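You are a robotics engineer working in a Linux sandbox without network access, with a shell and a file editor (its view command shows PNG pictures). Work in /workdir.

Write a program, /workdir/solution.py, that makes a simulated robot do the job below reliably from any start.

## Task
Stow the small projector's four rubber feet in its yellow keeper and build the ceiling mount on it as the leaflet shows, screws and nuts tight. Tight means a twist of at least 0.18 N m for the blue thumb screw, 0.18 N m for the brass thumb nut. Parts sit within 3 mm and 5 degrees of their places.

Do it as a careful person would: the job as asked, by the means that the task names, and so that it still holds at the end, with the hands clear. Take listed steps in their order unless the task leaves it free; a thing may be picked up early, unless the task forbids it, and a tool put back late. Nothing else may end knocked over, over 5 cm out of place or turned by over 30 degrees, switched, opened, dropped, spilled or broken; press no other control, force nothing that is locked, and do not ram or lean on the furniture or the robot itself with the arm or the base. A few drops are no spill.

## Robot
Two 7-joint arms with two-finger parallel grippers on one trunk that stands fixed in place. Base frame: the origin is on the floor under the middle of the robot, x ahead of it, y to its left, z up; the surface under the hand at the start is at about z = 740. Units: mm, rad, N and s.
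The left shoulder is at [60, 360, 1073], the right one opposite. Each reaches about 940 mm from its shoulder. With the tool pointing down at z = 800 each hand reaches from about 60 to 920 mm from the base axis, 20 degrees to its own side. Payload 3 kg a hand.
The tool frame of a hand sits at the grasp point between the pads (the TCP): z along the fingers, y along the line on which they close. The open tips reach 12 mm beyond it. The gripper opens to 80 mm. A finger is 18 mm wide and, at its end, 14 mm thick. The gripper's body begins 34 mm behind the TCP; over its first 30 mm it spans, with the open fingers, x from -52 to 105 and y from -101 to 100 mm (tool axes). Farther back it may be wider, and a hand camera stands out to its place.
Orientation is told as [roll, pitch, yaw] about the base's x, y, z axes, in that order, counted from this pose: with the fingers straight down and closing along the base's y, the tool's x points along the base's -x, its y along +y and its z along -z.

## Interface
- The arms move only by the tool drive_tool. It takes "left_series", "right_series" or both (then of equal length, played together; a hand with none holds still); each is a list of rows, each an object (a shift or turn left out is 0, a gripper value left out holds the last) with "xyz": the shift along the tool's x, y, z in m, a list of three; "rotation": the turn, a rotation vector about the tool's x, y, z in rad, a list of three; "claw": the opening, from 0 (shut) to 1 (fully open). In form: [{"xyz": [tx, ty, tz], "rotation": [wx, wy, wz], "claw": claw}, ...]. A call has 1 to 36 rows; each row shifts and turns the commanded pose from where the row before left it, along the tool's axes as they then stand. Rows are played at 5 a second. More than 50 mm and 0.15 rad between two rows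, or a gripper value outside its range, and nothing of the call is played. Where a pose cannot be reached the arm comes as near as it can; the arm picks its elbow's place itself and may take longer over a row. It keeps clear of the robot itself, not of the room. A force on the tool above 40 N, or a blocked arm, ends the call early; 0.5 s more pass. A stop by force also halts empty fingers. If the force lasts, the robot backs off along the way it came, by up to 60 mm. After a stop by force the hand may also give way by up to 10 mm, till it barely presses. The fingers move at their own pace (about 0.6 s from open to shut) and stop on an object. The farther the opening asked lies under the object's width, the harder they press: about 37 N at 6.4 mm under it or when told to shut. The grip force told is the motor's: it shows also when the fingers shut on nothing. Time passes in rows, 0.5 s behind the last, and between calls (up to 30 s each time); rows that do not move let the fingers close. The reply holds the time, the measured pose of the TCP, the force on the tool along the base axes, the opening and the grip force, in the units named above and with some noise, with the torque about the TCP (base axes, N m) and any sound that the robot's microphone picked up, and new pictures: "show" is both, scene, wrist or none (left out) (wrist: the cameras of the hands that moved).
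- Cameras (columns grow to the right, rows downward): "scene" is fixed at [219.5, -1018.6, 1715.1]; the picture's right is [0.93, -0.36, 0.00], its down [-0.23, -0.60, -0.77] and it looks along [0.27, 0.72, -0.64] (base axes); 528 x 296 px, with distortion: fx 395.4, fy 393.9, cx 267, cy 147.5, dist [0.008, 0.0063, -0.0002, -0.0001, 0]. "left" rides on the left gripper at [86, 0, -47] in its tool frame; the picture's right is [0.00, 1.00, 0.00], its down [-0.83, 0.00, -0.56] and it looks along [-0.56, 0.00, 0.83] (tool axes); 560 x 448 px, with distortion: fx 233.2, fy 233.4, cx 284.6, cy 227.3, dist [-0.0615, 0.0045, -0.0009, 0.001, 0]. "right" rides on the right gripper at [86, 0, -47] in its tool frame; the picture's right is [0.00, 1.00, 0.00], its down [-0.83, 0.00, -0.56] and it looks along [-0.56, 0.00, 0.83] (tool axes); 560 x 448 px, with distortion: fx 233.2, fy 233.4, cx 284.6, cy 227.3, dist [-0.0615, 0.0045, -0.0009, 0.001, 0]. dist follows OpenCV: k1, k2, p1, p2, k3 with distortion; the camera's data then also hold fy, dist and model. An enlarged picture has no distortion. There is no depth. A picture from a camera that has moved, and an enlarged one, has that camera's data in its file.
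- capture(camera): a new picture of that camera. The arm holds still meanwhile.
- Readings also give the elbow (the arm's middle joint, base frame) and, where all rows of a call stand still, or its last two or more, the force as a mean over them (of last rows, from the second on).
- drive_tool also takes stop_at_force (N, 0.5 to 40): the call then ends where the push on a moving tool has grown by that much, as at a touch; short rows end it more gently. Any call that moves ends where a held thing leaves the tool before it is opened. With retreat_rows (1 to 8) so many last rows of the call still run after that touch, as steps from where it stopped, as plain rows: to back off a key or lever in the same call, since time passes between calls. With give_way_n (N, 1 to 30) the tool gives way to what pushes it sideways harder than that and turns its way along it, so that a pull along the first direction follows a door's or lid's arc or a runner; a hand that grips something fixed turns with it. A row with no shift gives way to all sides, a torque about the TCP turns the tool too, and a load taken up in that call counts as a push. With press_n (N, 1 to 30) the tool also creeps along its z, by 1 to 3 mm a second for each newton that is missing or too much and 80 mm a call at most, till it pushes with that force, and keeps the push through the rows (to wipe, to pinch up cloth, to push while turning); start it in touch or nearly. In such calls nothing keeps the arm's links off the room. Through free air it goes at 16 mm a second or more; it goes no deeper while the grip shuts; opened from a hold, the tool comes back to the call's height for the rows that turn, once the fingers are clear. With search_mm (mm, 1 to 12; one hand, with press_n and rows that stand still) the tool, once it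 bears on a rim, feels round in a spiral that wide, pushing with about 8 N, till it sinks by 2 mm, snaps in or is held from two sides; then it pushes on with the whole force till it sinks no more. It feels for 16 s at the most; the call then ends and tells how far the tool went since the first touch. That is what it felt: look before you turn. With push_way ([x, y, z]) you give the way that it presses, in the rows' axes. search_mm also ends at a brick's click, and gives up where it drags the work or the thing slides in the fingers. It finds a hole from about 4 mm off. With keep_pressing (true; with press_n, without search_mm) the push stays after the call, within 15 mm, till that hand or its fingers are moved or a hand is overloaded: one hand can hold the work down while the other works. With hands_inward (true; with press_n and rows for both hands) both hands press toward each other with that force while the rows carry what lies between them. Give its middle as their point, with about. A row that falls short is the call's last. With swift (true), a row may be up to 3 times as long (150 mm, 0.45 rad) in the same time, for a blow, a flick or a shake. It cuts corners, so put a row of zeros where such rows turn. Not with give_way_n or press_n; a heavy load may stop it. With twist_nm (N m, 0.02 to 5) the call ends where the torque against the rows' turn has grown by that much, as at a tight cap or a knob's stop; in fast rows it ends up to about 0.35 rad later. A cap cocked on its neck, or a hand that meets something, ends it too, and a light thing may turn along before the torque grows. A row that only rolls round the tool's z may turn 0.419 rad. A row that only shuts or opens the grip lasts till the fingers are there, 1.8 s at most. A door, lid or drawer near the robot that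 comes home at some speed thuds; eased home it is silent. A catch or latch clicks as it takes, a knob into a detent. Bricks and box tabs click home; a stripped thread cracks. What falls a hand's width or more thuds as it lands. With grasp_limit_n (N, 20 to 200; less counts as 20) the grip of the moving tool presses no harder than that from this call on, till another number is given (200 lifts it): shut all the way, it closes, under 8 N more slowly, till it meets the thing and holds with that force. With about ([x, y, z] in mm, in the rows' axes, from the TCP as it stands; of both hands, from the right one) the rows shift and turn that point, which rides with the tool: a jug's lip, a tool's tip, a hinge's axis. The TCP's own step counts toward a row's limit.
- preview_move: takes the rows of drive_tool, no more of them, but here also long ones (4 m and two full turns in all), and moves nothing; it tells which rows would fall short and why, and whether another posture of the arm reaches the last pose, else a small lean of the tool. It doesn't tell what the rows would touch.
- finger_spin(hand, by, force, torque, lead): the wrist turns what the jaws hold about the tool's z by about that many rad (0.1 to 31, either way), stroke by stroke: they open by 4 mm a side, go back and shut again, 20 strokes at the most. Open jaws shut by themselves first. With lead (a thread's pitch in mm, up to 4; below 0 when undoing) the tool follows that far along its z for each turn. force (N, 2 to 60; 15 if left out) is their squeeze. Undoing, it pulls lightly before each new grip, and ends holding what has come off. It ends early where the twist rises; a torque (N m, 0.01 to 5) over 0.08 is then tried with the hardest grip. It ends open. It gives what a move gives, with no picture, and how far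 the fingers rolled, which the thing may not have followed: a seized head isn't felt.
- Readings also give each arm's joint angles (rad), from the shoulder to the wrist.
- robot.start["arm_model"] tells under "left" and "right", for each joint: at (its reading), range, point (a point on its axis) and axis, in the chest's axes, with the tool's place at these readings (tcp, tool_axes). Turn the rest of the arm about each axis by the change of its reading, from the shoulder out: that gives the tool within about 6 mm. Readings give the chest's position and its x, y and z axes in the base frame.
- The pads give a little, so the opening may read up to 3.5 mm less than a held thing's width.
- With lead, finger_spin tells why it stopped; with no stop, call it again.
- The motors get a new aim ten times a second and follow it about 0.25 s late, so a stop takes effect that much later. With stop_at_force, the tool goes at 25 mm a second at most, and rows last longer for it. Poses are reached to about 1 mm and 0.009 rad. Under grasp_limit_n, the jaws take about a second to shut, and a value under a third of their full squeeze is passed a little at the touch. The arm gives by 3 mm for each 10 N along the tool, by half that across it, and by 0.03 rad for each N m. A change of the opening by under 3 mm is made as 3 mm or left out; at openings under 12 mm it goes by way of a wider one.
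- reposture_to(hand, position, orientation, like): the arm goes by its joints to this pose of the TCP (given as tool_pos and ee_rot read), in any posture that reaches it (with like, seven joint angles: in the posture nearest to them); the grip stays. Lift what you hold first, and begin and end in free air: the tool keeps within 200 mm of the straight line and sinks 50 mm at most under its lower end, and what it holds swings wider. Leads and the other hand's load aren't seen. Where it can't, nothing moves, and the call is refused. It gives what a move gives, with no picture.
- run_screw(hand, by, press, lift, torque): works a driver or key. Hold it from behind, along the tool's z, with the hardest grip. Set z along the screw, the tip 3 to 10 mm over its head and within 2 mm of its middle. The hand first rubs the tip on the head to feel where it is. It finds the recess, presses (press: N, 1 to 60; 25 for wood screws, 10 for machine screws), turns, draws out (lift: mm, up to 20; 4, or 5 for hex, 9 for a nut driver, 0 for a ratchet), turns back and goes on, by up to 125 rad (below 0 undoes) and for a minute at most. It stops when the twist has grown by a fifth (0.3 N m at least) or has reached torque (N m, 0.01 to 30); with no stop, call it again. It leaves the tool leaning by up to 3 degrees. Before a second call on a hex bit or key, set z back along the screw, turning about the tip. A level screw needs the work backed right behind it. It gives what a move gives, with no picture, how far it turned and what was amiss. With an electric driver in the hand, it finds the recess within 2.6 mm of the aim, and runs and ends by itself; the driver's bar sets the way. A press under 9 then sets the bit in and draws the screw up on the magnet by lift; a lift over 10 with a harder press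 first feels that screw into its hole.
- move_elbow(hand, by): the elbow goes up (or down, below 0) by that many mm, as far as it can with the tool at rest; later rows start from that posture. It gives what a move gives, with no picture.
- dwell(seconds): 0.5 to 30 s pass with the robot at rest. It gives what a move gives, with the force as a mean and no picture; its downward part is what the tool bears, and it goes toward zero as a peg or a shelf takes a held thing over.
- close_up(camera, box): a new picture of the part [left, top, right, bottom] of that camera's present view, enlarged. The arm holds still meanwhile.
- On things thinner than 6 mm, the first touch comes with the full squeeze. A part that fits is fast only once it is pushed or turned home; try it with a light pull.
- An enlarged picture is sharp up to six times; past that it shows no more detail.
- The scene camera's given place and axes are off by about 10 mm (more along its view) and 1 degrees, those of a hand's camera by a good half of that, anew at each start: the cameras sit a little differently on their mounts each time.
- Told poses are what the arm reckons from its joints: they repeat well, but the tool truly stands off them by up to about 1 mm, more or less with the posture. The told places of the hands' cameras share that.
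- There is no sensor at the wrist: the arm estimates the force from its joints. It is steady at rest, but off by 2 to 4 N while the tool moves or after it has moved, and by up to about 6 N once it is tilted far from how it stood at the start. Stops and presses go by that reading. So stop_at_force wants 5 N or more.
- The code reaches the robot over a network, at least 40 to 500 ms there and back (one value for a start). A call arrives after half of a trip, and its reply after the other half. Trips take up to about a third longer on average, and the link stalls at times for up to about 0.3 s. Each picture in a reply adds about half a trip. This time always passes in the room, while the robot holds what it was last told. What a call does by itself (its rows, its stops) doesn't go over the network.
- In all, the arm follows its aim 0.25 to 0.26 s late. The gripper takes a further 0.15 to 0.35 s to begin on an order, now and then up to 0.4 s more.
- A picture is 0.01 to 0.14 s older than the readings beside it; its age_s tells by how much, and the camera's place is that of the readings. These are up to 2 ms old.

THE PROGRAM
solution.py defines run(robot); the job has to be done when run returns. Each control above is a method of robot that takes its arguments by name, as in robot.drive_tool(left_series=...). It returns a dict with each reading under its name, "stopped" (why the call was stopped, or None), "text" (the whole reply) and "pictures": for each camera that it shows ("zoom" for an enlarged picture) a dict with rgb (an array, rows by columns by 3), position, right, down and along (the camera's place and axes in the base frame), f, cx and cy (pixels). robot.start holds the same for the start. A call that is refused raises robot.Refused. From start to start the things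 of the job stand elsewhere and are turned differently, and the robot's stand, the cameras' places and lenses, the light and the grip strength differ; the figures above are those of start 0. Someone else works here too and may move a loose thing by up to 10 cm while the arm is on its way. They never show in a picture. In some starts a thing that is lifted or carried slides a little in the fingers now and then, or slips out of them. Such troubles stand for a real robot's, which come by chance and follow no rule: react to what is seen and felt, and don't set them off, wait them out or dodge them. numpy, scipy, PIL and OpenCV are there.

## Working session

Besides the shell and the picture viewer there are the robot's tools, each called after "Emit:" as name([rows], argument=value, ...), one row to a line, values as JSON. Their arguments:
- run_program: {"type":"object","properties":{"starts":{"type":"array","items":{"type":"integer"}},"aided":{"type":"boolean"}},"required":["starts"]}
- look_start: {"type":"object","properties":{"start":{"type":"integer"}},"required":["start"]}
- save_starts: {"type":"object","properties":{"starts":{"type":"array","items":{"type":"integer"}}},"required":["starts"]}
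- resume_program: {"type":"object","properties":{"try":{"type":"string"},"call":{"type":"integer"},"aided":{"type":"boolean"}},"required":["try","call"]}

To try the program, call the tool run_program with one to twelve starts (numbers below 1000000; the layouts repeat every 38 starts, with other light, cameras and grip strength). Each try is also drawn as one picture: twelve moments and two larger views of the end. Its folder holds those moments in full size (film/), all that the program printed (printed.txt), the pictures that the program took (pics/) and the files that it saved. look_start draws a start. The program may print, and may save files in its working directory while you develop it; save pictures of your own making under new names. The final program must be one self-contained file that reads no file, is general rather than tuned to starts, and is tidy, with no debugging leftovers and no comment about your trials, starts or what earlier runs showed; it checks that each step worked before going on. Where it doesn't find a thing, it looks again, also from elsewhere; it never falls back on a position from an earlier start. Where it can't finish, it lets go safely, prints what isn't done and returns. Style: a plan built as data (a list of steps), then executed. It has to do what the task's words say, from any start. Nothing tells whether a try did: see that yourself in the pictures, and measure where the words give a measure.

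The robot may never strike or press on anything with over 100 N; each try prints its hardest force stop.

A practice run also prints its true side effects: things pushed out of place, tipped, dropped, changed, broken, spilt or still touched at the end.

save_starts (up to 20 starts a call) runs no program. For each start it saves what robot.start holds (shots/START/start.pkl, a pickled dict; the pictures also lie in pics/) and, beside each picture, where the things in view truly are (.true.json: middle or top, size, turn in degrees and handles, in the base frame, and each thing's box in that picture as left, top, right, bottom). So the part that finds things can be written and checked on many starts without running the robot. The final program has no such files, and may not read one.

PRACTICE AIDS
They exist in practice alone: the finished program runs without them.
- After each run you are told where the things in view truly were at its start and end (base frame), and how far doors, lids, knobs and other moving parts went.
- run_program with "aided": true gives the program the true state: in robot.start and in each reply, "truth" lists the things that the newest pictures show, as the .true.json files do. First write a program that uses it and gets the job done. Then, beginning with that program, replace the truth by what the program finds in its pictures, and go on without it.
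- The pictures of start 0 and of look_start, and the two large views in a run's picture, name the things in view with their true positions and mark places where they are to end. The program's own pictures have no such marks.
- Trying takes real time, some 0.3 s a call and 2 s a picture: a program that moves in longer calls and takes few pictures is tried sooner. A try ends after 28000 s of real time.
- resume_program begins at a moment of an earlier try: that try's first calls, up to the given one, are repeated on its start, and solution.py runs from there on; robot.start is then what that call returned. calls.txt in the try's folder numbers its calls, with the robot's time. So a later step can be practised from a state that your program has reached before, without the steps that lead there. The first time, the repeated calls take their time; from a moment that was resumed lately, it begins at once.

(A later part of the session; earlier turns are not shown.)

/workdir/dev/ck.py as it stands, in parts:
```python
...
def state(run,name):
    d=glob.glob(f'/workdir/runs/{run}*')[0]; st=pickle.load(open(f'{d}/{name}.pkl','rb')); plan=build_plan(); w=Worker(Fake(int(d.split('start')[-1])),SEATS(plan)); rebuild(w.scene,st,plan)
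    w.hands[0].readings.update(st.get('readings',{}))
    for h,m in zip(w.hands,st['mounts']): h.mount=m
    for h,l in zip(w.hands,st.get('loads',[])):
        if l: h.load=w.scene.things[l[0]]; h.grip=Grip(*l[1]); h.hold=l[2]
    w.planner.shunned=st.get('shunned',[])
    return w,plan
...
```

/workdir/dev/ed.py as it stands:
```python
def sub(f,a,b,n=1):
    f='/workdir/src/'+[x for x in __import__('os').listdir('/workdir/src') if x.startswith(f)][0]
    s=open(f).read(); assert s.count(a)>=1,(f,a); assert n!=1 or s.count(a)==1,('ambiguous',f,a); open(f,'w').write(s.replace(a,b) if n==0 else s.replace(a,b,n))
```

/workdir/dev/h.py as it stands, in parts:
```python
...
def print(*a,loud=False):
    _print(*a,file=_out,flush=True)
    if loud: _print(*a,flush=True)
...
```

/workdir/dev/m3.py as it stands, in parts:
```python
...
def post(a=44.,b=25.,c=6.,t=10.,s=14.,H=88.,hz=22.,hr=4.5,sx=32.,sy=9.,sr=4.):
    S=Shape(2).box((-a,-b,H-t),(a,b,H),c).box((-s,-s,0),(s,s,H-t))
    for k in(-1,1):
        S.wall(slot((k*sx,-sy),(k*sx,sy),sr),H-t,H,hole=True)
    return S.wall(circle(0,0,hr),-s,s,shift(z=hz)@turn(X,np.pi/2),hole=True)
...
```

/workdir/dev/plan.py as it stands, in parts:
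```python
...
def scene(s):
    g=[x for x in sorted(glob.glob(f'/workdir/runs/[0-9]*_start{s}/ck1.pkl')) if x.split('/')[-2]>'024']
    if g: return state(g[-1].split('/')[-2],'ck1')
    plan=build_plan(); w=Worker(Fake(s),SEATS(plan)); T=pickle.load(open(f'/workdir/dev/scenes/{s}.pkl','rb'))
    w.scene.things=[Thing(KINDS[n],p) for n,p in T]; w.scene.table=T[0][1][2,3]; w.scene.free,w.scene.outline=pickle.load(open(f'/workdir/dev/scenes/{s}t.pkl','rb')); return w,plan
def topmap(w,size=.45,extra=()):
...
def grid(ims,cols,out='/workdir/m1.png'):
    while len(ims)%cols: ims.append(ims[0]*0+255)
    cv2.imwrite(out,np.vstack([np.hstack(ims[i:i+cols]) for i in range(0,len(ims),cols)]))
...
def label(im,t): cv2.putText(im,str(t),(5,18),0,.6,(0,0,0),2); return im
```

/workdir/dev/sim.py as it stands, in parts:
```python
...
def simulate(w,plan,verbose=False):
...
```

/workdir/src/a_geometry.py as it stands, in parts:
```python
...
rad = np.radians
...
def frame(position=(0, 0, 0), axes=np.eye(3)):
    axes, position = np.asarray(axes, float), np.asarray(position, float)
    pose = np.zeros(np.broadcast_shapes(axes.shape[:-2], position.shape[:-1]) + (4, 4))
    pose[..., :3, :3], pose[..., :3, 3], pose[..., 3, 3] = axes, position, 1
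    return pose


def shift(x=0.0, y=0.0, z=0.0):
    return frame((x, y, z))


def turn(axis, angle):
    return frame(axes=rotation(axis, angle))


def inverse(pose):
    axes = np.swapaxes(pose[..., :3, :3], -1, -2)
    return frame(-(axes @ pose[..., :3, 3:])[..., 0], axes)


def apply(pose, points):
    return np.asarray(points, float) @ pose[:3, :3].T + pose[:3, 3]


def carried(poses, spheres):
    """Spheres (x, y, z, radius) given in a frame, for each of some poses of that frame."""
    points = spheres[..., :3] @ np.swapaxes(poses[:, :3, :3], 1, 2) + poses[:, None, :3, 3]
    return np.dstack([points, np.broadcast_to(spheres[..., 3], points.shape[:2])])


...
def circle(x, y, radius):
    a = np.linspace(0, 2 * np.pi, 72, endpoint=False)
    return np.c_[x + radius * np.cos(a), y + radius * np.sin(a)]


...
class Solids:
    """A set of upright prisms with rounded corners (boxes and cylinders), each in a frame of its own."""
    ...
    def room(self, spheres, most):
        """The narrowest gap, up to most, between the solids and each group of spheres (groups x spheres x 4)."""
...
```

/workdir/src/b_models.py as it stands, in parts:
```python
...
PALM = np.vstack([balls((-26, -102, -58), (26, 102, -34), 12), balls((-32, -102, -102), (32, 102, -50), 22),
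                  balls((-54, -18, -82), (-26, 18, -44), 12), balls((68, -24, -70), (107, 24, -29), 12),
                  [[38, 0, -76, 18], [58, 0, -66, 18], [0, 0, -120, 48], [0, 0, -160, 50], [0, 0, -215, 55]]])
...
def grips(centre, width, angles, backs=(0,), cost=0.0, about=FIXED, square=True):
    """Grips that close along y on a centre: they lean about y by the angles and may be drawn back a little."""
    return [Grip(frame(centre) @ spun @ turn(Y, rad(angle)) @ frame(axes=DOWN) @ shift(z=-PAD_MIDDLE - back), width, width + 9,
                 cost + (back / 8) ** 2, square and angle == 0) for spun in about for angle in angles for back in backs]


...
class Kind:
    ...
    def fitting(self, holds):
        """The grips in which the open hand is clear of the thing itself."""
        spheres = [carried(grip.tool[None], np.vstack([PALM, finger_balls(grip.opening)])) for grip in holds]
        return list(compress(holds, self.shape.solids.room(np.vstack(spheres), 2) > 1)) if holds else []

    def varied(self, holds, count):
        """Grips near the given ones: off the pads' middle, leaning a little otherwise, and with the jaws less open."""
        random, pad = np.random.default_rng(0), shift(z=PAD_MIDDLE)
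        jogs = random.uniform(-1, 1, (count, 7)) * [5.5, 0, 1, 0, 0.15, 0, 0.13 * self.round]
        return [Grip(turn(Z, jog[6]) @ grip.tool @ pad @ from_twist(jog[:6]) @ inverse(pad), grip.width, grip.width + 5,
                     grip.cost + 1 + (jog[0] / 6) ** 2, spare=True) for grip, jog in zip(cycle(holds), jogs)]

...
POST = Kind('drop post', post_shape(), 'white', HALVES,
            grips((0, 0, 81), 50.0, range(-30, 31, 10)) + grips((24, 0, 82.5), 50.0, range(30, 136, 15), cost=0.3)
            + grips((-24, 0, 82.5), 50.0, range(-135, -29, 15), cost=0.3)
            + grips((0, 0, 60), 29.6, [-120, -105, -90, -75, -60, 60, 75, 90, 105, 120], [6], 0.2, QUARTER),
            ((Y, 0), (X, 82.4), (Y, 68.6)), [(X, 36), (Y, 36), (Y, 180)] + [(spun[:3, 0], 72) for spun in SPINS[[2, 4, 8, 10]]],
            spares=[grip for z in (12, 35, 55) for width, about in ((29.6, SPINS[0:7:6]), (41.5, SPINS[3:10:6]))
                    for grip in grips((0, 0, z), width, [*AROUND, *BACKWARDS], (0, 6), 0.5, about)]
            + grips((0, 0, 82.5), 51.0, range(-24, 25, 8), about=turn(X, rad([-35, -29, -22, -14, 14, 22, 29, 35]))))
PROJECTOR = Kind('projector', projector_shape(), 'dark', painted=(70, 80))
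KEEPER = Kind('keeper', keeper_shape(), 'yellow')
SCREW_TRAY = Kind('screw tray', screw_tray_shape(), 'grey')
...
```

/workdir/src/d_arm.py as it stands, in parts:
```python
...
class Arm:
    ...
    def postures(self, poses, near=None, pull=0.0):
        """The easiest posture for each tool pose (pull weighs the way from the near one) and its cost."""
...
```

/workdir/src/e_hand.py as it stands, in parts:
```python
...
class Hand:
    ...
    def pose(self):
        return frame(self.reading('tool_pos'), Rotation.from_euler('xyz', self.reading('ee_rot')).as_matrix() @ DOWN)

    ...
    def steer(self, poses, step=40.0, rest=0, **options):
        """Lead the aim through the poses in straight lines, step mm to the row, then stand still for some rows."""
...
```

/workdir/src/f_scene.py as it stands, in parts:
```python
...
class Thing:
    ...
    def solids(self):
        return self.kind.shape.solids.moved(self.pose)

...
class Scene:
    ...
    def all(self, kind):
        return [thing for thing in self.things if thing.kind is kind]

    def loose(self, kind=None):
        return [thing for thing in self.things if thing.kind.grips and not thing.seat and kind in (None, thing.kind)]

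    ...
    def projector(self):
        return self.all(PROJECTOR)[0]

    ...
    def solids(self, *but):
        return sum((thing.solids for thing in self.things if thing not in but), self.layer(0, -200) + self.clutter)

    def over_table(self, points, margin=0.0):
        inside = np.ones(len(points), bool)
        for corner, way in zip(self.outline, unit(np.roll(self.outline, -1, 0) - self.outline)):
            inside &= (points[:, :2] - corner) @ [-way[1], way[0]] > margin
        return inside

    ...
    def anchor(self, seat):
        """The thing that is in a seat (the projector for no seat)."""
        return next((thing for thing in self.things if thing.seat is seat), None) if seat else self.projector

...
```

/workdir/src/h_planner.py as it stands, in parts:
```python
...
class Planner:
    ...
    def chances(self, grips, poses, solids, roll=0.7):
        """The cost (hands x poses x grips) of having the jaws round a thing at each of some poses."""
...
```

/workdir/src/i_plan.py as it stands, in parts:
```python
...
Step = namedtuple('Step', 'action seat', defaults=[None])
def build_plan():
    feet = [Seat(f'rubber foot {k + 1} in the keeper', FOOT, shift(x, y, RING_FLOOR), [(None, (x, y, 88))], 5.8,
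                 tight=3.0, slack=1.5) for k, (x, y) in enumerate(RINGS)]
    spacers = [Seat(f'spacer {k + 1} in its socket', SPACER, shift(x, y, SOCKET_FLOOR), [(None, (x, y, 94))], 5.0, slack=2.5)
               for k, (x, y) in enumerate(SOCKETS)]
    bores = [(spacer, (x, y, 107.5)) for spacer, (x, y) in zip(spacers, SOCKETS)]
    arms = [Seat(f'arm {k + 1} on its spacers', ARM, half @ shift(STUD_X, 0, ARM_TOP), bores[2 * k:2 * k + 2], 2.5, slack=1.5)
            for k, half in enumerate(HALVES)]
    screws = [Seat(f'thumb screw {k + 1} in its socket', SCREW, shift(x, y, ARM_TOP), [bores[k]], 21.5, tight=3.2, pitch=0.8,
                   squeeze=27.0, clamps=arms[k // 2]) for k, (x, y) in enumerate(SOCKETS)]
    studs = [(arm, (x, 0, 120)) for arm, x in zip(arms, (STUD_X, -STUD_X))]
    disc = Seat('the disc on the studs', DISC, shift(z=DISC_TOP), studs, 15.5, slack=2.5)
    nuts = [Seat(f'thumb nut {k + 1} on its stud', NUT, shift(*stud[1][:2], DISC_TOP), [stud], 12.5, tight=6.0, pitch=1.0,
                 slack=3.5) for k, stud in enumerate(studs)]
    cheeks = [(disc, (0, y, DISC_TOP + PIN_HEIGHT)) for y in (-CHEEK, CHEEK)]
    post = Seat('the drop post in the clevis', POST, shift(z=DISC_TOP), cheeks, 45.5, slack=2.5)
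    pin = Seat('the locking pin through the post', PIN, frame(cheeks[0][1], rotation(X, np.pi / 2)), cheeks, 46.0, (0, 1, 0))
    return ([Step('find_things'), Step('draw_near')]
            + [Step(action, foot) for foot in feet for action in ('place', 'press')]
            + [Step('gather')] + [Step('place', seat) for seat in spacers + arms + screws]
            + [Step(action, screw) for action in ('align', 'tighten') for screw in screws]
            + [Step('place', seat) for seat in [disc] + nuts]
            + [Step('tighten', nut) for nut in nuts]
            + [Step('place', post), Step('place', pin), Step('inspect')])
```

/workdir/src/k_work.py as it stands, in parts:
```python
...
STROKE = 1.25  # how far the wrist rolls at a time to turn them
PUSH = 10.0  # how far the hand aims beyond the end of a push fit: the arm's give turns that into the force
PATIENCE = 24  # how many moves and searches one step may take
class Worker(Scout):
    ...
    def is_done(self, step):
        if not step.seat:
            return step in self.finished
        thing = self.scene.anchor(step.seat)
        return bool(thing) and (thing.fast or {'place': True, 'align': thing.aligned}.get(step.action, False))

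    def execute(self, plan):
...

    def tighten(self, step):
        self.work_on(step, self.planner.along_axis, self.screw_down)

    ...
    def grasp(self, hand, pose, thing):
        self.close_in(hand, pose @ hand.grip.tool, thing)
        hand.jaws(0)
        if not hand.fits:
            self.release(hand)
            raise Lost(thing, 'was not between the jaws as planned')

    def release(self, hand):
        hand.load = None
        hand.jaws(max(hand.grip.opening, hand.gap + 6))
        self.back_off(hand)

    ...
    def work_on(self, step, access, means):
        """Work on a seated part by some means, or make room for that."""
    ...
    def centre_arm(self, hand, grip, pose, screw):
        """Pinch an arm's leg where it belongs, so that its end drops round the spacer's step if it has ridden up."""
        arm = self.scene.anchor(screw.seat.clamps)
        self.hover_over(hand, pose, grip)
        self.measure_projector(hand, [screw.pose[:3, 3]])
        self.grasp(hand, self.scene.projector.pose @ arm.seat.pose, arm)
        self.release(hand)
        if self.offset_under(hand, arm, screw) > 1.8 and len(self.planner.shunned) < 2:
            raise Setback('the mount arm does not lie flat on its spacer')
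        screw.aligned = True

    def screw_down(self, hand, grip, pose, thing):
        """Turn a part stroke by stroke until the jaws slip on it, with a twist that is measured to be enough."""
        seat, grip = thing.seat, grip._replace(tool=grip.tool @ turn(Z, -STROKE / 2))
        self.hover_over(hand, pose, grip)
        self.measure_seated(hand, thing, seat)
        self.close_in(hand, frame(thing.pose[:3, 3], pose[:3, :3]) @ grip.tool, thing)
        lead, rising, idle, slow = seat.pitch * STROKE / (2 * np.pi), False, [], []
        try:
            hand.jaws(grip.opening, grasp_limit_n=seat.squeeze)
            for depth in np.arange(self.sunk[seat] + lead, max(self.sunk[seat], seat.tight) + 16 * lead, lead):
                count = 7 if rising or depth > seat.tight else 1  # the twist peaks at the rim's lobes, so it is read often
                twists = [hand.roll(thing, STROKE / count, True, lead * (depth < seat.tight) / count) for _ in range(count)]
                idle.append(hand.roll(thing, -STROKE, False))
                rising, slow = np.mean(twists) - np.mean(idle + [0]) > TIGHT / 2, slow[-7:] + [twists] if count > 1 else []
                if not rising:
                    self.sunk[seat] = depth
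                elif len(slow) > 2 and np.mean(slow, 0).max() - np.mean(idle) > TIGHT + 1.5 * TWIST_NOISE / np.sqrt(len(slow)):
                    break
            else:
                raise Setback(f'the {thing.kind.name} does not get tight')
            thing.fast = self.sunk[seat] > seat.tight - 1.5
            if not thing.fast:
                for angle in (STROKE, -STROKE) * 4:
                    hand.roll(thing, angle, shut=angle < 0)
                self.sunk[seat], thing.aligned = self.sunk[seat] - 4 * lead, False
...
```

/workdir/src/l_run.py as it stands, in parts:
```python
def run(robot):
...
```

Emit:
run_program(starts=[100,101])

```text
start 100: the program ran to its end; ended at 2344 s after 1368 calls; force stops 1, the hardest at 40 N; side effects: none; picture: runs/049_start100/film.png
truly, at the start (base frame, mm): small projector middle [585.0, 167.0, 787.0], turned 92.0 degrees; rubber foot middle [650.0, 70.0, 838.0], turned 92.0 degrees; rubber foot middle [506.0, 64.0, 838.0], turned 92.0 degrees; rubber foot middle [642.0, 270.0, 838.0], turned 92.0 degrees; rubber foot middle [498.0, 264.0, 838.0], turned 92.0 degrees; white spacer middle [664.0, -228.0, 749.0], turned -42.0 degrees; white spacer middle [742.0, 186.0, 749.0], turned 21.0 degrees; white spacer middle [682.0, -16.0, 748.0], turned -98.0 degrees; white spacer middle [746.0, 105.0, 749.0], turned -32.0 degrees; mount arm middle [576.0, 528.0, 757.0], turned -136.0 degrees; mount arm middle [543.0, 363.0, 758.0], turned 93.0 degrees; mount disc middle [850.0, -149.0, 764.0], turned 146.0 degrees; drop post middle [773.0, 322.0, 784.0], turned 115.0 degrees; red locking pin middle [547.0, -132.0, 764.0], turned -92.0 degrees; blue thumb screw middle [796.0, 235.0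, 753.0], turned 158.0 degrees; blue thumb screw middle [803.0, 65.0, 753.0], turned -157.0 degrees
truly, at the end (base frame, mm): small projector middle [581.0, 169.0, 787.0], turned 92.0 degrees; rubber foot middle [653.0, 154.0, 831.0], turned 122.0 degrees; rubber foot middle [651.0, 226.0, 831.0], turned 137.0 degrees; rubber foot middle [654.0, 118.0, 831.0], turned 107.0 degrees; rubber foot middle [652.0, 190.0, 831.0], turned 122.0 degrees; white spacer middle [494.0, 265.0, 838.0], turned -4.0 degrees; white spacer middle [638.0, 271.0, 838.0], turned 95.0 degrees; mount arm middle [566.0, 246.0, 846.0], turned 92.0 degrees; mount arm middle [573.0, 90.0, 846.0], turned -88.0 degrees; mount disc middle [570.0, 169.0, 872.0], turned -88.0 degrees; drop post middle [571.0, 169.0, 895.0], turned 92.0 degrees; red locking pin middle [581.0, 169.0, 878.0], turned 93.0 degrees; blue thumb screw middle [502.0, 66.0, 846.0], turned 175.0 degrees; blue thumb screw middle [646.0, 71.0, 846.0], turned 9.0 degrees; blue thumb screw middle [494.0, 266.0, 846.0], turned -22.0 degrees; blue thumb screw middle [638.0, 271.0, 846.0], turned 74.0 degrees

start 101: the program ran to its end; ended at 2122 s after 1510 calls; force stops 0; side effects: none; picture: runs/049_start101/film.png
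truly, at the start (base frame, mm): small projector middle [662.0, 17.0, 787.0], turned -6.0 degrees; rubber foot middle [556.0, -34.0, 838.0], turned -6.0 degrees; rubber foot middle [571.0, 109.0, 838.0], turned -6.0 degrees; rubber foot middle [755.0, -54.0, 838.0], turned -6.0 degrees; rubber foot middle [770.0, 89.0, 838.0], turned -6.0 degrees; white spacer middle [865.0, 36.0, 749.0], turned -104.0 degrees; white spacer middle [491.0, -245.0, 749.0], turned -73.0 degrees; white spacer middle [859.0, -327.0, 749.0], turned 62.0 degrees; white spacer middle [461.0, -298.0, 749.0], turned 127.0 degrees; mount arm middle [551.0, 397.0, 752.0], turned 50.0 degrees; mount arm middle [635.0, 220.0, 764.0], turned -83.0 degrees; mount disc middle [825.0, -217.0, 764.0], turned -89.0 degrees; drop post middle [937.0, 341.0, 784.0], turned -90.0 degrees; red locking pin middle [614.0, -281.0, 764.0], turned -93.0 degrees; blue thumb screw middle [699.0, -381.0, 753.0], turned -109.0 degrees; blue thumb screw middle [837.0, -23.0, 753.0], turned 71.0 degrees
truly, at the end (base frame, mm): small projector middle [612.0, 11.0, 787.0], turned -5.0 degrees; rubber foot middle [553.0, -56.0, 831.0], turned -49.0 degrees; rubber foot middle [588.0, -58.0, 831.0], turned 10.0 degrees; rubber foot middle [624.0, -63.0, 831.0], turned -34.0 degrees; rubber foot middle [660.0, -65.0, 831.0], turned 10.0 degrees; white spacer middle [719.0, 85.0, 838.0], turned 16.0 degrees; white spacer middle [520.0, 102.0, 838.0], turned 108.0 degrees; white spacer middle [707.0, -58.0, 838.0], turned 150.0 degrees; mount arm middle [535.0, 28.0, 846.0], turned 175.0 degrees; mount arm middle [691.0, 15.0, 846.0], turned -5.0 degrees; mount disc middle [614.0, 23.0, 872.0], turned -5.0 degrees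; drop post middle [614.0, 23.0, 895.0], turned 175.0 degrees; red locking pin middle [613.0, 12.0, 878.0], turned -5.0 degrees; blue thumb screw middle [507.0, -41.0, 846.0], turned -112.0 degrees; blue thumb screw middle [719.0, 85.0, 846.0], turned 14.0 degrees; blue thumb screw middle [706.0, -59.0, 846.0], turned 114.0 degrees
```

```bash
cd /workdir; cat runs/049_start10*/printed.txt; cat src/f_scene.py
```

```text
# ------------------------------------------------------------------------------------------------- scene

Site = namedtuple('Site', 'pose way depth marks')  # where a thing goes, how it goes in and what has to be seen


class Thing:
    def __init__(self, kind, pose):
        self.kind, self.pose = kind, pose
        self.seat = None  # the seat that it has been put in
        self.remote = False  # whether it has to be fetched before the assembly is in the way
        self.aligned = False  # whether what it clamps there has been centred under it
        self.fast = False  # whether it has been pressed home or screwed tight there

    @property
    def solids(self):
        return self.kind.shape.solids.moved(self.pose)

    @property
    def middle(self):
        return apply(self.pose, self.kind.middle)

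    def is_twin(self, other):
        return np.mean(other.solids.distance(apply(self.pose, self.kind.inner)) < 2) > 0.3

    def gap_to(self, other):
        return other.solids.distance(apply(self.pose, self.kind.balls[:, :3])).min()


class Scene:
    """What is known of the things on the table."""

    def __init__(self, table):
        self.table = table
        self.things = []
        self.free = np.zeros((0, 3))  # points of the table that were seen bare, each with the bare radius round it
        self.outline = rectangle(2000, 2000)  # of the table, anticlockwise
        self.clutter = Solids()  # keeps the hands off what is not part of the job
        self.unknown = Solids()  # keeps the hands off what has not been found yet

    def all(self, kind):
        return [thing for thing in self.things if thing.kind is kind]

    def loose(self, kind=None):
        return [thing for thing in self.things if thing.kind.grips and not thing.seat and kind in (None, thing.kind)]

    @property
    def projector(self):
        return self.all(PROJECTOR)[0]

    def missing(self, kind):
        return STOCK[kind] - len(self.all(kind))

    def layer(self, height, near=200.0):
        """The room up to some height over the table, from some distance ahead of the robot on."""
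        return block((near, -2000, self.table - 60), (2000, 2000, self.table + height))

    def level(self, pose):
        return frame(np.r_[pose[:2, 3], self.table], rotation(Z, heading(pose)))

    def solids(self, *but):
        return sum((thing.solids for thing in self.things if thing not in but), self.layer(0, -200) + self.clutter)

    def over_table(self, points, margin=0.0):
        inside = np.ones(len(points), bool)
        for corner, way in zip(self.outline, unit(np.roll(self.outline, -1, 0) - self.outline)):
            inside &= (points[:, :2] - corner) @ [-way[1], way[0]] > margin
        return inside

    def riders(self):
        """The things that stand on the projector."""
        local = [np.abs(apply(inverse(self.projector.pose), thing.middle) - [0, 0, 140]) for thing in self.things]
        return [thing for thing, place in zip(self.things, local)
                if (place < [130, 105, 60]).all() and thing.kind is not PROJECTOR]

    def assembly(self):
        """The projector with what has been built onto it, as one model."""
        shape = Shape().include(PROJECTOR.shape)
        for thing in self.things:
            if thing.seat:
                shape.include(thing.kind.shape, inverse(self.projector.pose) @ thing.pose)
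        return shape

    def place(self, thing, pose):
        if thing.kind is PROJECTOR:
            for rider in self.riders():
                rider.pose = pose @ inverse(thing.pose) @ rider.pose
        thing.pose = pose

    @contextmanager
    def supposing(self, without, pose=None):
        """For a while, leave out some things and have the projector at another pose."""
        things, poses = self.things, [thing.pose for thing in self.things]
        self.things = [thing for thing in things if thing not in without]
        self.place(self.projector, self.projector.pose if pose is None else pose)
        try:
            yield
        finally:
            self.things = things
            for thing, kept in zip(things, poses):
                thing.pose = kept

    def anchor(self, seat):
        """The thing that is in a seat (the projector for no seat)."""
        return next((thing for thing in self.things if thing.seat is seat), None) if seat else self.projector

    def site(self, seat):
        """Where a seat is now, going by the things that bear its marks."""
        base = self.projector.pose
        marks = np.array([apply(closest(self.anchor(by).pose @ by.kind.turns @ inverse(by.pose), base)
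                                if by and self.anchor(by) else base, point) for by, point in seat.marks])
        planned = apply(base, [point for _, point in seat.marks])
        twist = angle_about(Z, planned[-1] - planned[0], marks[-1] - marks[0]) if len(marks) > 1 else 0.0
        change = frame(marks.mean(0)) @ turn(Z, twist) @ frame(-planned.mean(0)) @ base
        return Site(change @ seat.pose, change[:3, :3] @ seat.way, seat.depth, marks)

    def sits(self, thing, seat):
        """Whether a thing is in a seat; one that is not fast yet may stand out by the tight stretch."""
        site, spare = self.site(seat), 0 if thing.fast else 1.3 * seat.tight
        off = thing.middle - apply(site.pose, thing.kind.middle)
        out, aside = -off @ site.way, np.linalg.norm(np.cross(off, site.way))
        return (-3 < out < 2.2 + spare + seat.pitch and aside < (4.0 if spare else 2.8)
                and twist_between(thing.kind, thing.pose, site.pose) < rad(20 if spare else 4.5))

    def intruders(self, seat):
        """The loose things that are in a seat or on the way into it."""
        site = self.site(seat)
        way_in = carried(frame(-np.outer(np.linspace(0, site.depth + 8, 8), site.way)) @ site.pose, seat.kind.balls)
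        return [thing for thing in self.loose() if thing.solids.room(way_in, 2).min() < 2]
```

View /workdir/runs/049_start100/film.png

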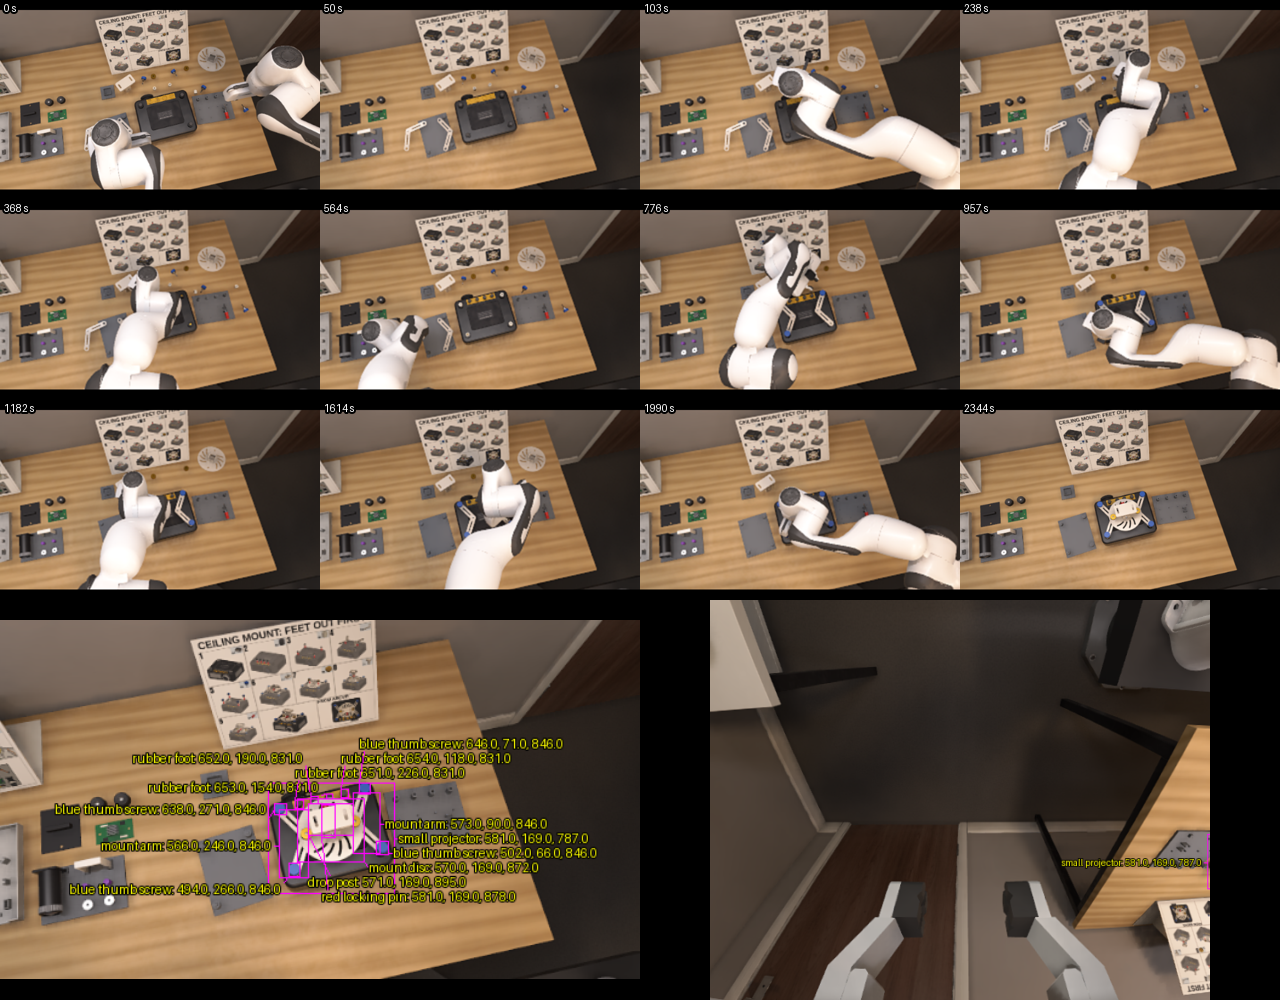

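```bash
cd /workdir && cp -r src bak/c14a && cat > dev/t.py <<'E'
exec(open('/workdir/dev/ed.py').read())
sub('i', """            + [Step(action, screw) for action in ('align', 'tighten') for screw in screws]
""", """            + [Step('align', screw) for screw in screws] + [Step('run_down', screw) for screw in screws[1::2]]
            + [Step('tighten', screw) for screw in screws]
""")
sub('k', """        thing = self.scene.anchor(step.seat)
        return bool(thing) and (thing.fast or {'place': True, 'align': thing.aligned}.get(step.action, False))
""", """        thing, far_down = self.scene.anchor(step.seat), self.sunk[step.seat] > step.seat.tight - PLAY
        return bool(thing) and (thing.fast or {'place': True, 'align': thing.aligned, 'run_down': far_down}.get(step.action))
""")
sub('k', """PUSH = 10.0""", """PLAY = 1.2  # what a screw leaves an arm until its other screw is down, too: less than the spacer's step
PUSH = 10.0""")
sub('k', """    def tighten(self, step):
""", """    def run_down(self, step):
        self.work_on(step, self.planner.along_axis, partial(self.screw_down, enough=step.seat.tight - PLAY))

    def tighten(self, step):
""")
sub('k', """    def screw_down(self, hand, grip, pose, thing):
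        \"\"\"Turn a part stroke by stroke until the jaws slip on it, with a twist that is measured to be enough.\"\"\"
""", """    def screw_down(self, hand, grip, pose, thing, enough=np.inf):
        \"\"\"Turn a part stroke by stroke until it has sunk enough or the jaws slip on it at a twist measured as tight.\"\"\"
""")
sub('k', """                    self.sunk[seat] = depth
""", """                    self.sunk[seat] = min(depth, self.sunk[seat] + 3 * lead)
                    if self.sunk[seat] > enough:
                        return
""")
sub('k', """        self.grasp(hand, self.scene.projector.pose @ arm.seat.pose, arm)
        self.release(hand)
""", """        self.grasp(hand, self.scene.projector.pose @ arm.seat.pose, arm)
        if self.planner.shunned:  # that has not been enough before, so the leg is also rubbed round and down
            hand.steer([shift(x, y, -2.0) @ hand.pose for x, y in circle(0, 0, 1.5)[::5]] + [shift(z=-2.0) @ hand.pose], rest=2)
        self.release(hand)
""")
E
python dev/t.py; sed -n 1,30p src/a_geometry.py; grep -n "def circle" -A4 src/a_geometry.py; cat dev/drop.py dev/sim.py dev/from.sh
```

```text
"""Stow a projector's rubber feet and build the ceiling mount on it.

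Every part is described by a small solid model. The hand cameras are calibrated on the yellow keeper, the
parts are found by colour and measured by fitting their models to edges, and a planner picks grasps that
are within reach and clear of everything on the table. Units: mm, rad, N.
"""
from collections import Counter, namedtuple
from contextlib import contextmanager, suppress
from dataclasses import dataclass
from itertools import chain, compress, cycle

import cv2
import numpy as np
from scipy.optimize import least_squares
from scipy.spatial.transform import Rotation

cv2.setNumThreads(1)


# ---------------------------------------------------------------------------------------------- geometry

X, Y, Z = np.eye(3)
DOWN = np.diag([-1.0, 1.0, -1.0])
rad = np.radians


def unit(v):
    v = np.asarray(v, float)
    return v / np.maximum(np.linalg.norm(v, axis=-1, keepdims=True), 1e-12)

116:def circle(x, y, radius):
117-    a = np.linspace(0, 2 * np.pi, 72, endpoint=False)
118-    return np.c_[x + radius * np.cos(a), y + radius * np.sin(a)]
119-
120-
# offline: drop a part somewhere under its way and see whether the planner copes.  drop.py SEED COUNT [steps]
exec(open('/workdir/dev/sim.py').read().split("if __name__")[0])
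import signal
RUNS=sorted({x.split('/')[-2] for x in glob.glob('/workdir/runs/0[3-9]*/ck36.pkl') if x.split('/')[-2]>'035'})
def case(seed,steps=(2,6,11,14,15,16,17,20,29,30,31,34,35)):
    r=np.random.default_rng(seed); run=RUNS[:6][r.integers(6)]; k=steps[r.integers(len(steps))]; w,plan=state(run,'ck%d'%k); sc=w.scene; seat=plan[k].seat; kind=seat.kind
    t=sc.loose(kind)[0]; a,b=t.middle,sc.site(seat).pose[:3,3]; sol=sc.solids(t)
    for _ in range(300):
        p=a+(b-a)*r.uniform()+r.normal(size=3)*50; rests=kind.rests[1:] if kind is POST else kind.rests; rest=rests[r.integers(len(rests))]
        if not sc.over_table(p[None],20)[0]: continue
        T=frame(np.r_[p[:2],sc.table])@turn(Z,r.uniform(0,6.28))@rest; hs=np.arange(170,-1,-1.0); room=sol.room(carried(frame(np.outer(hs,Z))@T,kind.balls),3)
        if room.min()>0.3: h=0
        else: h=hs[np.argmax(room<0.3)]
        T=frame(h*Z)@T; m=apply(T,kind.middle); under=np.c_[circle(*m[:2],4)[::9],np.full(8,sc.table+h-1.5)]
        if h<1.5 or (sol.distance(under)<1).all(): break
    t.pose=T; w.n=seed; return w,plan,k,t,run,h
if __name__=='__main__' and len(sys.argv)>2:
  def alarm(*a): raise TimeoutError()
  signal.signal(signal.SIGALRM,alarm)
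  for seed in range(int(sys.argv[1]),int(sys.argv[1])+int(sys.argv[2])):
    w,plan,k,t,run,h=case(seed,*([tuple(map(int,sys.argv[3:]))] if sys.argv[3:] else [])); loc=apply(inverse(w.scene.projector.pose),t.middle); tilt=np.degrees(np.arccos(np.clip(t.pose[2,2],-1,1)))
    last=max(j for j,s in enumerate(plan) if s.seat and s.action=='place' and s.seat.kind is t.kind); signal.alarm(60); m0=t.middle
    try: o,dt=simulate(w,plan[k:last+1])
    except TimeoutError: o,dt=['TIMEOUT'],60
    signal.alarm(0); print(seed,'BAD' if o[-1][:4] in('FAIL','LOOP','TIME') else 'ok',run[4:],k,t.kind.name,m0.round(),'loc',loc.round(),'tilt %.0f h %.0f %.0fs'%(tilt,h,dt),*o,flush=True)
# offline: run the executor with perfect skills; prints the moves chosen per layout
exec(open('/workdir/dev/plan.py').read())
def keep(w):
    sc=w.scene; pickle.dump(dict(table=sc.table,free=sc.free,outline=sc.outline,things=[(t.kind.name,t.pose,t.seat and t.seat.name,t.fast+2*t.aligned) for t in sc.things]),open('/workdir/dev/stuck%d.pkl'%w.n,'wb'))
def simulate(w,plan,verbose=False):
    out=[]; sc=w.scene
    def perform(m,seat=None):
        if isinstance(m,Pull):
            out.append('PULL(%s %.0fmm %.0fdeg)'%(m.hand.side[0],*np.multiply(apart(m.poses[0],m.poses[-1]),[1,57.3]))); sc.place(sc.projector,m.poses[-1]); return
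        m.thing.pose=m.site.pose; m.thing.remote=False
        L=[int(np.degrees(np.arccos(np.clip(-(p@m.grip.tool)[2,2],-1,1)))) for p in (m.source,m.site.pose)]
        if m.final: m.thing.seat=seat
        out.append('%s%s%s'%(m.thing.kind.name.split()[-1][:2],'' if m.final else '>stop'+'!'*m.grip.spare,'' if max(L)<25 else '%d/%d'%tuple(L)))
    def fasten(step,access,means):
        t=sc.anchor(step.seat)
        try: access(t); t.aligned=True; t.fast=step.action!='align'
        except Blocked: perform(w.way_out([t],access))
    w.perform,w.work_on,w.search=perform,fasten,lambda *a:None; w.finished|={s for s in plan if s.action in("find_things","inspect")}
    t=time.time()
    for step in plan:
        for i in range(10):
            if w.is_done(step): break
            w.tries[step]+=1
            try:
                if getattr(w,step.action)(step): w.finished.add(step)
            except Setback as e: keep(w); return out+['FAIL %s %s: %s'%(step.action,step.seat and step.seat.name,e)],time.time()-t
        else: return out+['LOOP %s'%(step.seat and step.seat.name)],time.time()-t
    return out,time.time()-t
if __name__=='__main__' and len(sys.argv)>1:
  for s in map(int,sys.argv[1:]):
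    w,plan=scene(s); w.n=s; miss={k.name:w.scene.missing(k) for k in STOCK if w.scene.missing(k)}; s0=w.planner.stretch(w.scene.projector.pose)
    o,t=simulate(w,plan); print(s,'stretch %.0f'%s0,miss or '','%.0fs'%t,*o,flush=True)
#!/bin/bash
# from.sh RUN K : choose checkpoint for resume_program, prints call no.
d=$(ls -d /workdir/runs/$1*|head -1); echo $d/ck$2.pkl > /workdir/dev/from.txt; grep "checkpoint step $2 " $d/log.txt
```

```bash
cd /workdir && sed -i 's/^from itertools import chain, compress, cycle/from functools import partial\nfrom itertools import chain, compress, cycle/' src/a_geometry.py && sed -i "s/t.fast=step.action!='align'/t.fast=step.action not in('align','run_down'); w.sunk[step.seat]+=3*(step.action=='run_down')/" dev/sim.py && cat > dev/shove.py <<'E'
# offline: a loose part is moved by up to 10 cm just before it is picked.  shove.py SEED COUNT [old step numbers]
exec(open('/workdir/dev/sim.py').read().split("if __name__")[0])
import signal
RUNS=sorted({x.split('/')[-2] for x in glob.glob('/workdir/runs/04[3-8]*/ck35.pkl')})
def case(seed,steps=(11,14,15,16,17,20,29,30,31,34,35)):
    r=np.random.default_rng(seed); run=RUNS[r.integers(len(RUNS))]; k=steps[r.integers(len(steps))]; w,plan=state(run,'ck%d'%k); k+=2*(k>24); sc=w.scene; seat=plan[k].seat; kind=seat.kind
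    L=sc.loose(kind); t=L[r.integers(len(L))]; sol=sc.solids(t); sol=Solids(sol.poses[1:],sol.sizes[1:])
    for _ in range(300):
        a=r.uniform(0,6.28); p=t.middle+r.uniform(40,100)*np.array([np.cos(a),np.sin(a),0])
        if not sc.over_table(p[None],40)[0]: continue
        rest=kind.rests[r.integers(len(kind.rests))]
        T=frame(np.r_[p[:2],sc.table])@turn(Z,r.uniform(0,6.28))@rest
        if sol.room(carried(frame(np.outer([0,15,30,60],Z))@T,kind.balls),10).min()>=8: t.pose=T; break
    w.n=1000+seed; return w,plan,k,t,run
if __name__=='__main__' and len(sys.argv)>2:
  def alarm(*a): raise TimeoutError()
  signal.signal(signal.SIGALRM,alarm); n=0
  for seed in range(int(sys.argv[1]),int(sys.argv[1])+int(sys.argv[2])):
    try: w,plan,k,t,run=case(seed,*([tuple(map(int,sys.argv[3:]))] if sys.argv[3:] else []))
    except (FileNotFoundError,ValueError): continue
    loc=apply(inverse(w.scene.projector.pose),t.middle); tilt=np.degrees(np.arccos(np.clip(t.pose[2,2],-1,1)))
    last=max(j for j,s in enumerate(plan) if s.seat and s.action=='place' and s.seat.kind is t.kind); signal.alarm(60); m0=t.middle
    try: o,dt=simulate(w,plan[k:last+1])
    except TimeoutError: o,dt=['TIMEOUT'],60
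    signal.alarm(0); n+=1
    if o[-1][:4] in('FAIL','LOOP','TIME'): print(seed,'BAD',run[4:],k,t.kind.name,m0.round(),'loc',loc.round(),'tilt %.0f %.0fs'%(tilt,dt),*o,flush=True)
  print(n,'cases')
E
(timeout 400 python dev/shove.py 0 90 > /tmp/a.txt 2>&1 & timeout 400 python dev/shove.py 200 60 34 > /tmp/b.txt 2>&1; wait); cut -c1-200 /tmp/a.txt /tmp/b.txt
```

```text
38 BAD start37 20 thumb screw [850. -60. 753.] loc [ 14. 178.  13.] tilt 90 60s TIMEOUT
90 cases
200 BAD start25 36 drop post [904. 382. 760.] loc [294. 381.  20.] tilt 82 15s FAIL place the drop post in the clevis: the drop post cannot be got at
215 BAD start81 36 drop post [939. 422. 770.] loc [331. 256.  30.] tilt 69 26s FAIL place the drop post in the clevis: the drop post cannot be got at
216 BAD start89 36 drop post [954. 463. 761.] loc [-228.  406.   20.] tilt 82 5s FAIL place the drop post in the clevis: the drop post cannot be got at
228 BAD start49 36 drop post [902. 465. 760.] loc [126. 430.  20.] tilt 82 22s FAIL place the drop post in the clevis: the drop post cannot be got at
251 BAD start33 36 drop post [917. 259. 760.] loc [-268.  213.   21.] tilt 82 16s FAIL place the drop post in the clevis: the drop post cannot be got at
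60 cases
```

```bash
cd /workdir && cat > dev/t.py <<'E'
exec(open('/workdir/dev/ed.py').read())
sub('b', """            + grips((0, 0, 82.5), 51.0, range(-24, 25, 8), about=turn(X, rad([-35, -29, -22, -14, 14, 22, 29, 35]))))
""", """            + grips((0, 0, 82.5), 51.0, range(-24, 25, 8), about=turn(X, rad([-35, -29, -22, -14, 14, 22, 29, 35])))
            + grips((35, 0, 82.5), 13.0, range(0, 181, 15), (0, 5), 1.0, turn(Y, [-0.15, 0, 0.15]) @ turn(X, np.pi / 2)))
""")
E
python dev/t.py; cat > dev/t.py <<'E'
exec(open('/workdir/dev/shove.py').read().split("if __name__")[0])
print(len(POST.spares),Counter(g.width for g in POST.spares))
ims=[]
for seed in (0,200,215,216,228,251):
    if seed: w,plan,k,t,run=case(seed,(34,))
    else: w,plan=state('048_start86','sb6'); k=36; w.n=1000
    ims.append(label(topmap(w,.36),seed)); o,dt=simulate(w,plan[k:k+1]); print(seed,o,dt)
grid(ims,3)
E
python dev/t.py
```

```text
Traceback (most recent call last):
  File "/workdir/dev/t.py", line 1, in <module>
    exec(open('/workdir/dev/shove.py').read().split("if __name__")[0])
    ~~~~^^^^^^^^^^^^^^^^^^^^^^^^^^^^^^^^^^^^^^^^^^^^^^^^^^^^^^^^^^^^^^
  File "<string>", line 2
    exec(open('/workdir/dev/sim.py').read().split("
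                                                  ^
SyntaxError: unterminated string literal (detected at line 2)
```

View /workdir/m1.png

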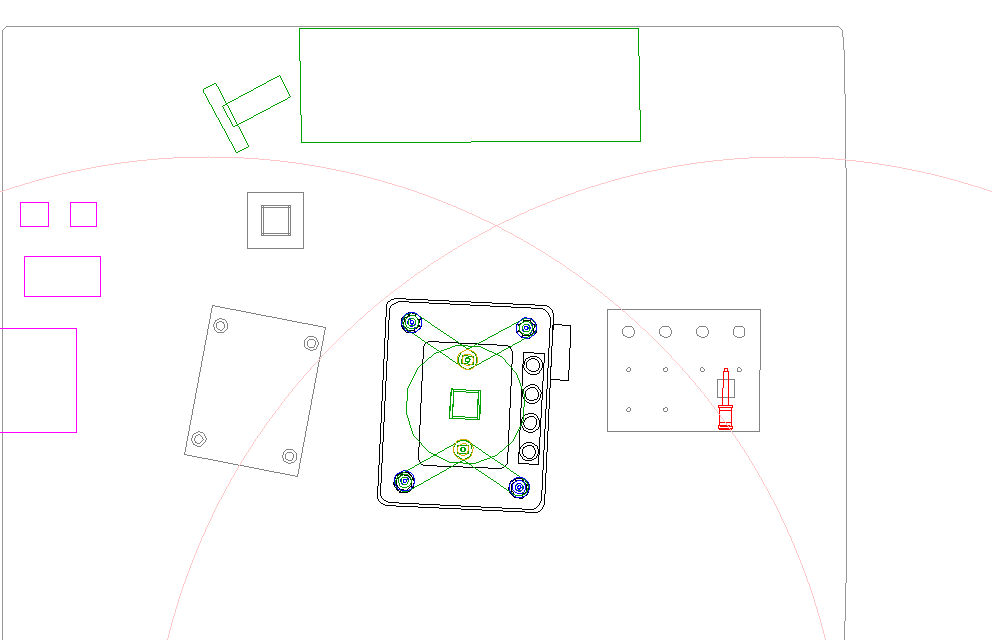

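```bash
cd /workdir && sed -i '1s/.*/exec(open("\/workdir\/dev\/shove.py").read().split("\\nif __name__")[0])/' dev/t.py && python dev/t.py
```

```text
824 Counter({29.6: 284, 41.5: 214, 13.0: 156, 51.0: 112, 50.0: 58})
0 ['FAIL place the drop post in the clevis: the drop post cannot be got at'] 30.96088981628418
200 ['po>stop!46/48', 'po38/29'] 2.090641498565674
215 ['po>stop!42/42', 'po38/30'] 1.3804233074188232
216 ['FAIL place the drop post in the clevis: the drop post cannot be got at'] 5.370335102081299
228 ['po>stop!24/66', 'po38/29'] 1.920346736907959
251 ['po>stop!25/69', 'po38/29'] 1.3177340030670166
```

View /workdir/m1.png

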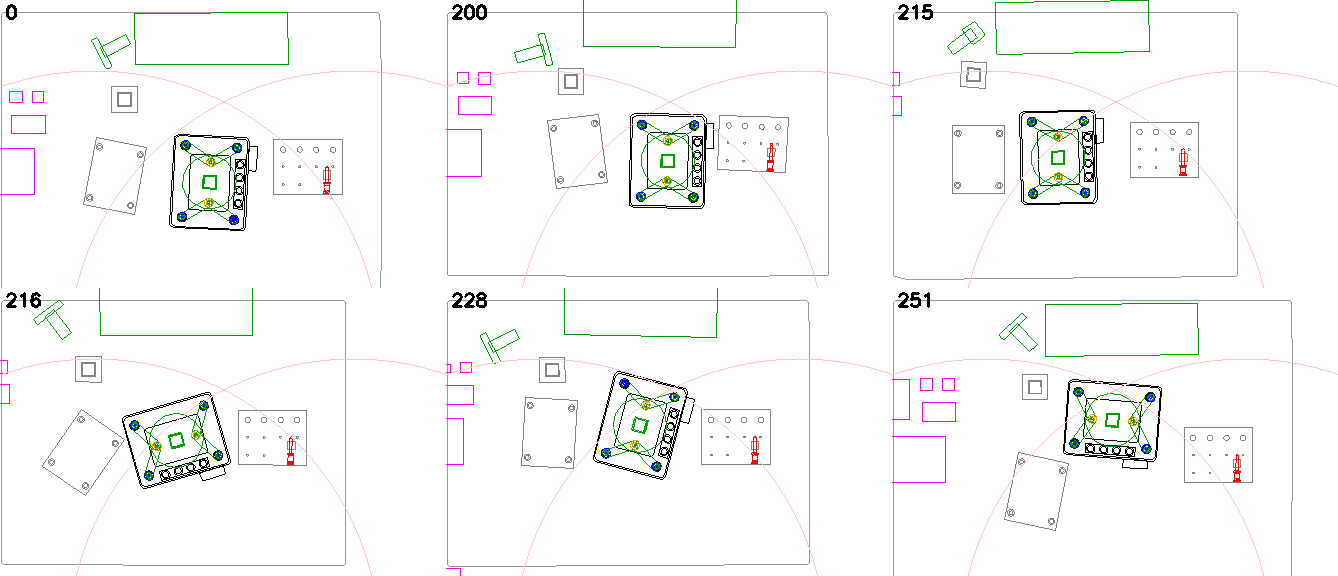

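```bash
cd /workdir && cat > dev/t.py <<'E'
exec(open("/workdir/dev/shove.py").read().split("\nif __name__")[0])
w,plan=state('048_start86','sb6'); post=w.scene.all(POST)[0]; S=w.scene.solids(post)
for skew,width in ((.15,13),(.22,14),(.3,14.5)):
  for x in (35,39):
    G=grips((x,0,82.5),width,range(0,181,15),(0,5),1.0,turn(Y,[-skew,skew])@turn(X,np.pi/2))
    G=POST.fitting(POST.varied(G,300)); c=w.planner.chances(G,post.pose@POST.turns,S)
    tools=((post.pose@POST.turns)[:,None]@np.array([g.tool for g in G])).reshape(-1,4,4); j,s=w.hands[0].arm.postures(tools); r=S.room(carried(tools,PALM),30)
    print(skew,x,len(G),np.isfinite(c).sum(),r[np.isfinite(s)].max())
E
python dev/t.py
```

```text
0.15 35 300 0 -0.16120989429271226
0.15 39 298 0 0.9342283188777003
0.22 35 299 0 3.3944936709356277
0.22 39 298 3 6.152184367941608
0.3 35 271 8 9.506161397078397
0.3 39 273 11 12.63487171315802
```

```bash
cd /workdir && cat > dev/t.py <<'E'
exec(open('/workdir/dev/ed.py').read())
sub('b', """            + grips((35, 0, 82.5), 13.0, range(0, 181, 15), (0, 5), 1.0, turn(Y, [-0.15, 0, 0.15]) @ turn(X, np.pi / 2)))
""", """            + [grip for skew, width, cost in ((0, 11, 1), (-0.3, 14, 4), (0.3, 14, 4))  # the jaws straighten a skewed plate
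               for grip in grips((37, 0, 82.5), width, range(0, 181, 15), (0, 3, 5), cost, turn(Y, skew) @ turn(X, [np.pi / 2]))])
""")
E
python dev/t.py; cat > dev/t.py <<'E'
exec(open("/workdir/dev/shove.py").read().split("\nif __name__")[0])
print(len(POST.spares),Counter(g.width for g in POST.spares))
for seed in (0,200,215,216,228,251):
    if seed: w,plan,k,t,run=case(seed,(34,))
    else: w,plan=state('048_start86','sb6'); k=36; w.n=1000
    o,dt=simulate(w,plan[k:k+1]); print(seed,o,dt)
E
python dev/t.py; (timeout 500 python dev/sim.py 12 16 25 27 31 32 > /tmp/a.txt 2>&1 & timeout 500 python dev/shove.py 260 100 34 > /tmp/b.txt 2>&1; wait); cut -c1-260 /tmp/a.txt /tmp/b.txt
```

```text
800 Counter({29.6: 280, 41.5: 209, 51.0: 112, 11: 78, 14: 77, 50.0: 44})
0 ['po>stop!16/72', 'po38/29'] 1.4394629001617432
200 ['po>stop!45/48', 'po38/29'] 2.15122389793396
215 ['po>stop!53/53', 'po38/30'] 1.3576393127441406
216 ['FAIL place the drop post in the clevis: the drop post cannot be got at'] 5.296220541000366
228 ['po>stop!17/75', 'po38/29'] 1.907844066619873
251 ['po>stop!29/63', 'po38/29'] 1.4448885917663574
12 stretch 875  15s PULL(r 40mm 0deg) sp>stop nu>stop45/45 PULL(l 136mm 10deg) fo fo fo fo sp sp sp sp ar ar sc29/59 sc3/90 sc>stop45/45 sc29/59 sc>stop!18/27 sc45/45 di29/29 nu nu po>stop!42/42 po38/29 pi29/29
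16 stretch 595  12s fo fo fo fo sp sp30/29 sp sp ar ar sc14/75 sc30/59 sc30/59 sc>stop sc29/59 di nu nu po>stop!36/75 po38/29 pi44/45
25 stretch 760  22s fo fo fo fo PULL(r 40mm 0deg) sp>stop!27/27 PULL(l 20mm 0deg) sc>stop!25/3 sp sp sp sp ar ar sc29/59 sc30/59 sc29/59 sc>stop sc45/45 di nu nu po>stop!40/52 po38/29 pi45/45
27 stretch 807  15s sp>stop45/45 PULL(l 40mm 0deg) fo fo fo fo PULL(l 20mm 0deg) po>stop30/29 sc>stop! sp sp sp sp>stop44/45 sp ar ar sc14/75 sc30/59 sc29/59 sc16/75 di nu nu po29/29 pi44/45
31 stretch 757  11s fo fo fo fo PULL(l 20mm 0deg) sc>stop sp sp sp sp ar ar sc30/59 sc45/45 sc1/90 sc>stop sc45/45 di29/29 nu nu po5/29 pi29/29
32 stretch 830 {'drop post': 1} 24s PULL(l 28mm 17deg) fo fo fo fo sp sp sp>stop45/45 sp nu>stop sp>stop!41/41 sp>stop45/45 sp ar ar sc45/45 sc44/45 sc45/45 sc>stop sc45/45 di nu nu FAIL place the drop post in the clevis: no drop post is to be found
261 BAD start9 36 drop post [956. 413. 760.] loc [-303.  300.   20.] tilt 82 21s FAIL place the drop post in the clevis: the drop post cannot be got at
287 BAD start82 36 drop post [941. 232. 760.] loc [-214.  312.   21.] tilt 82 13s FAIL place the drop post in the clevis: the drop post cannot be got at
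310 BAD start34 36 drop post [946. 289. 760.] loc [369. 129.  20.] tilt 82 13s FAIL place the drop post in the clevis: the drop post cannot be got at
333 BAD start14 36 drop post [972. 408. 784.] loc [-326.  283.   44.] tilt 0 22s FAIL place the drop post in the clevis: the drop post cannot be got at
100 cases
```

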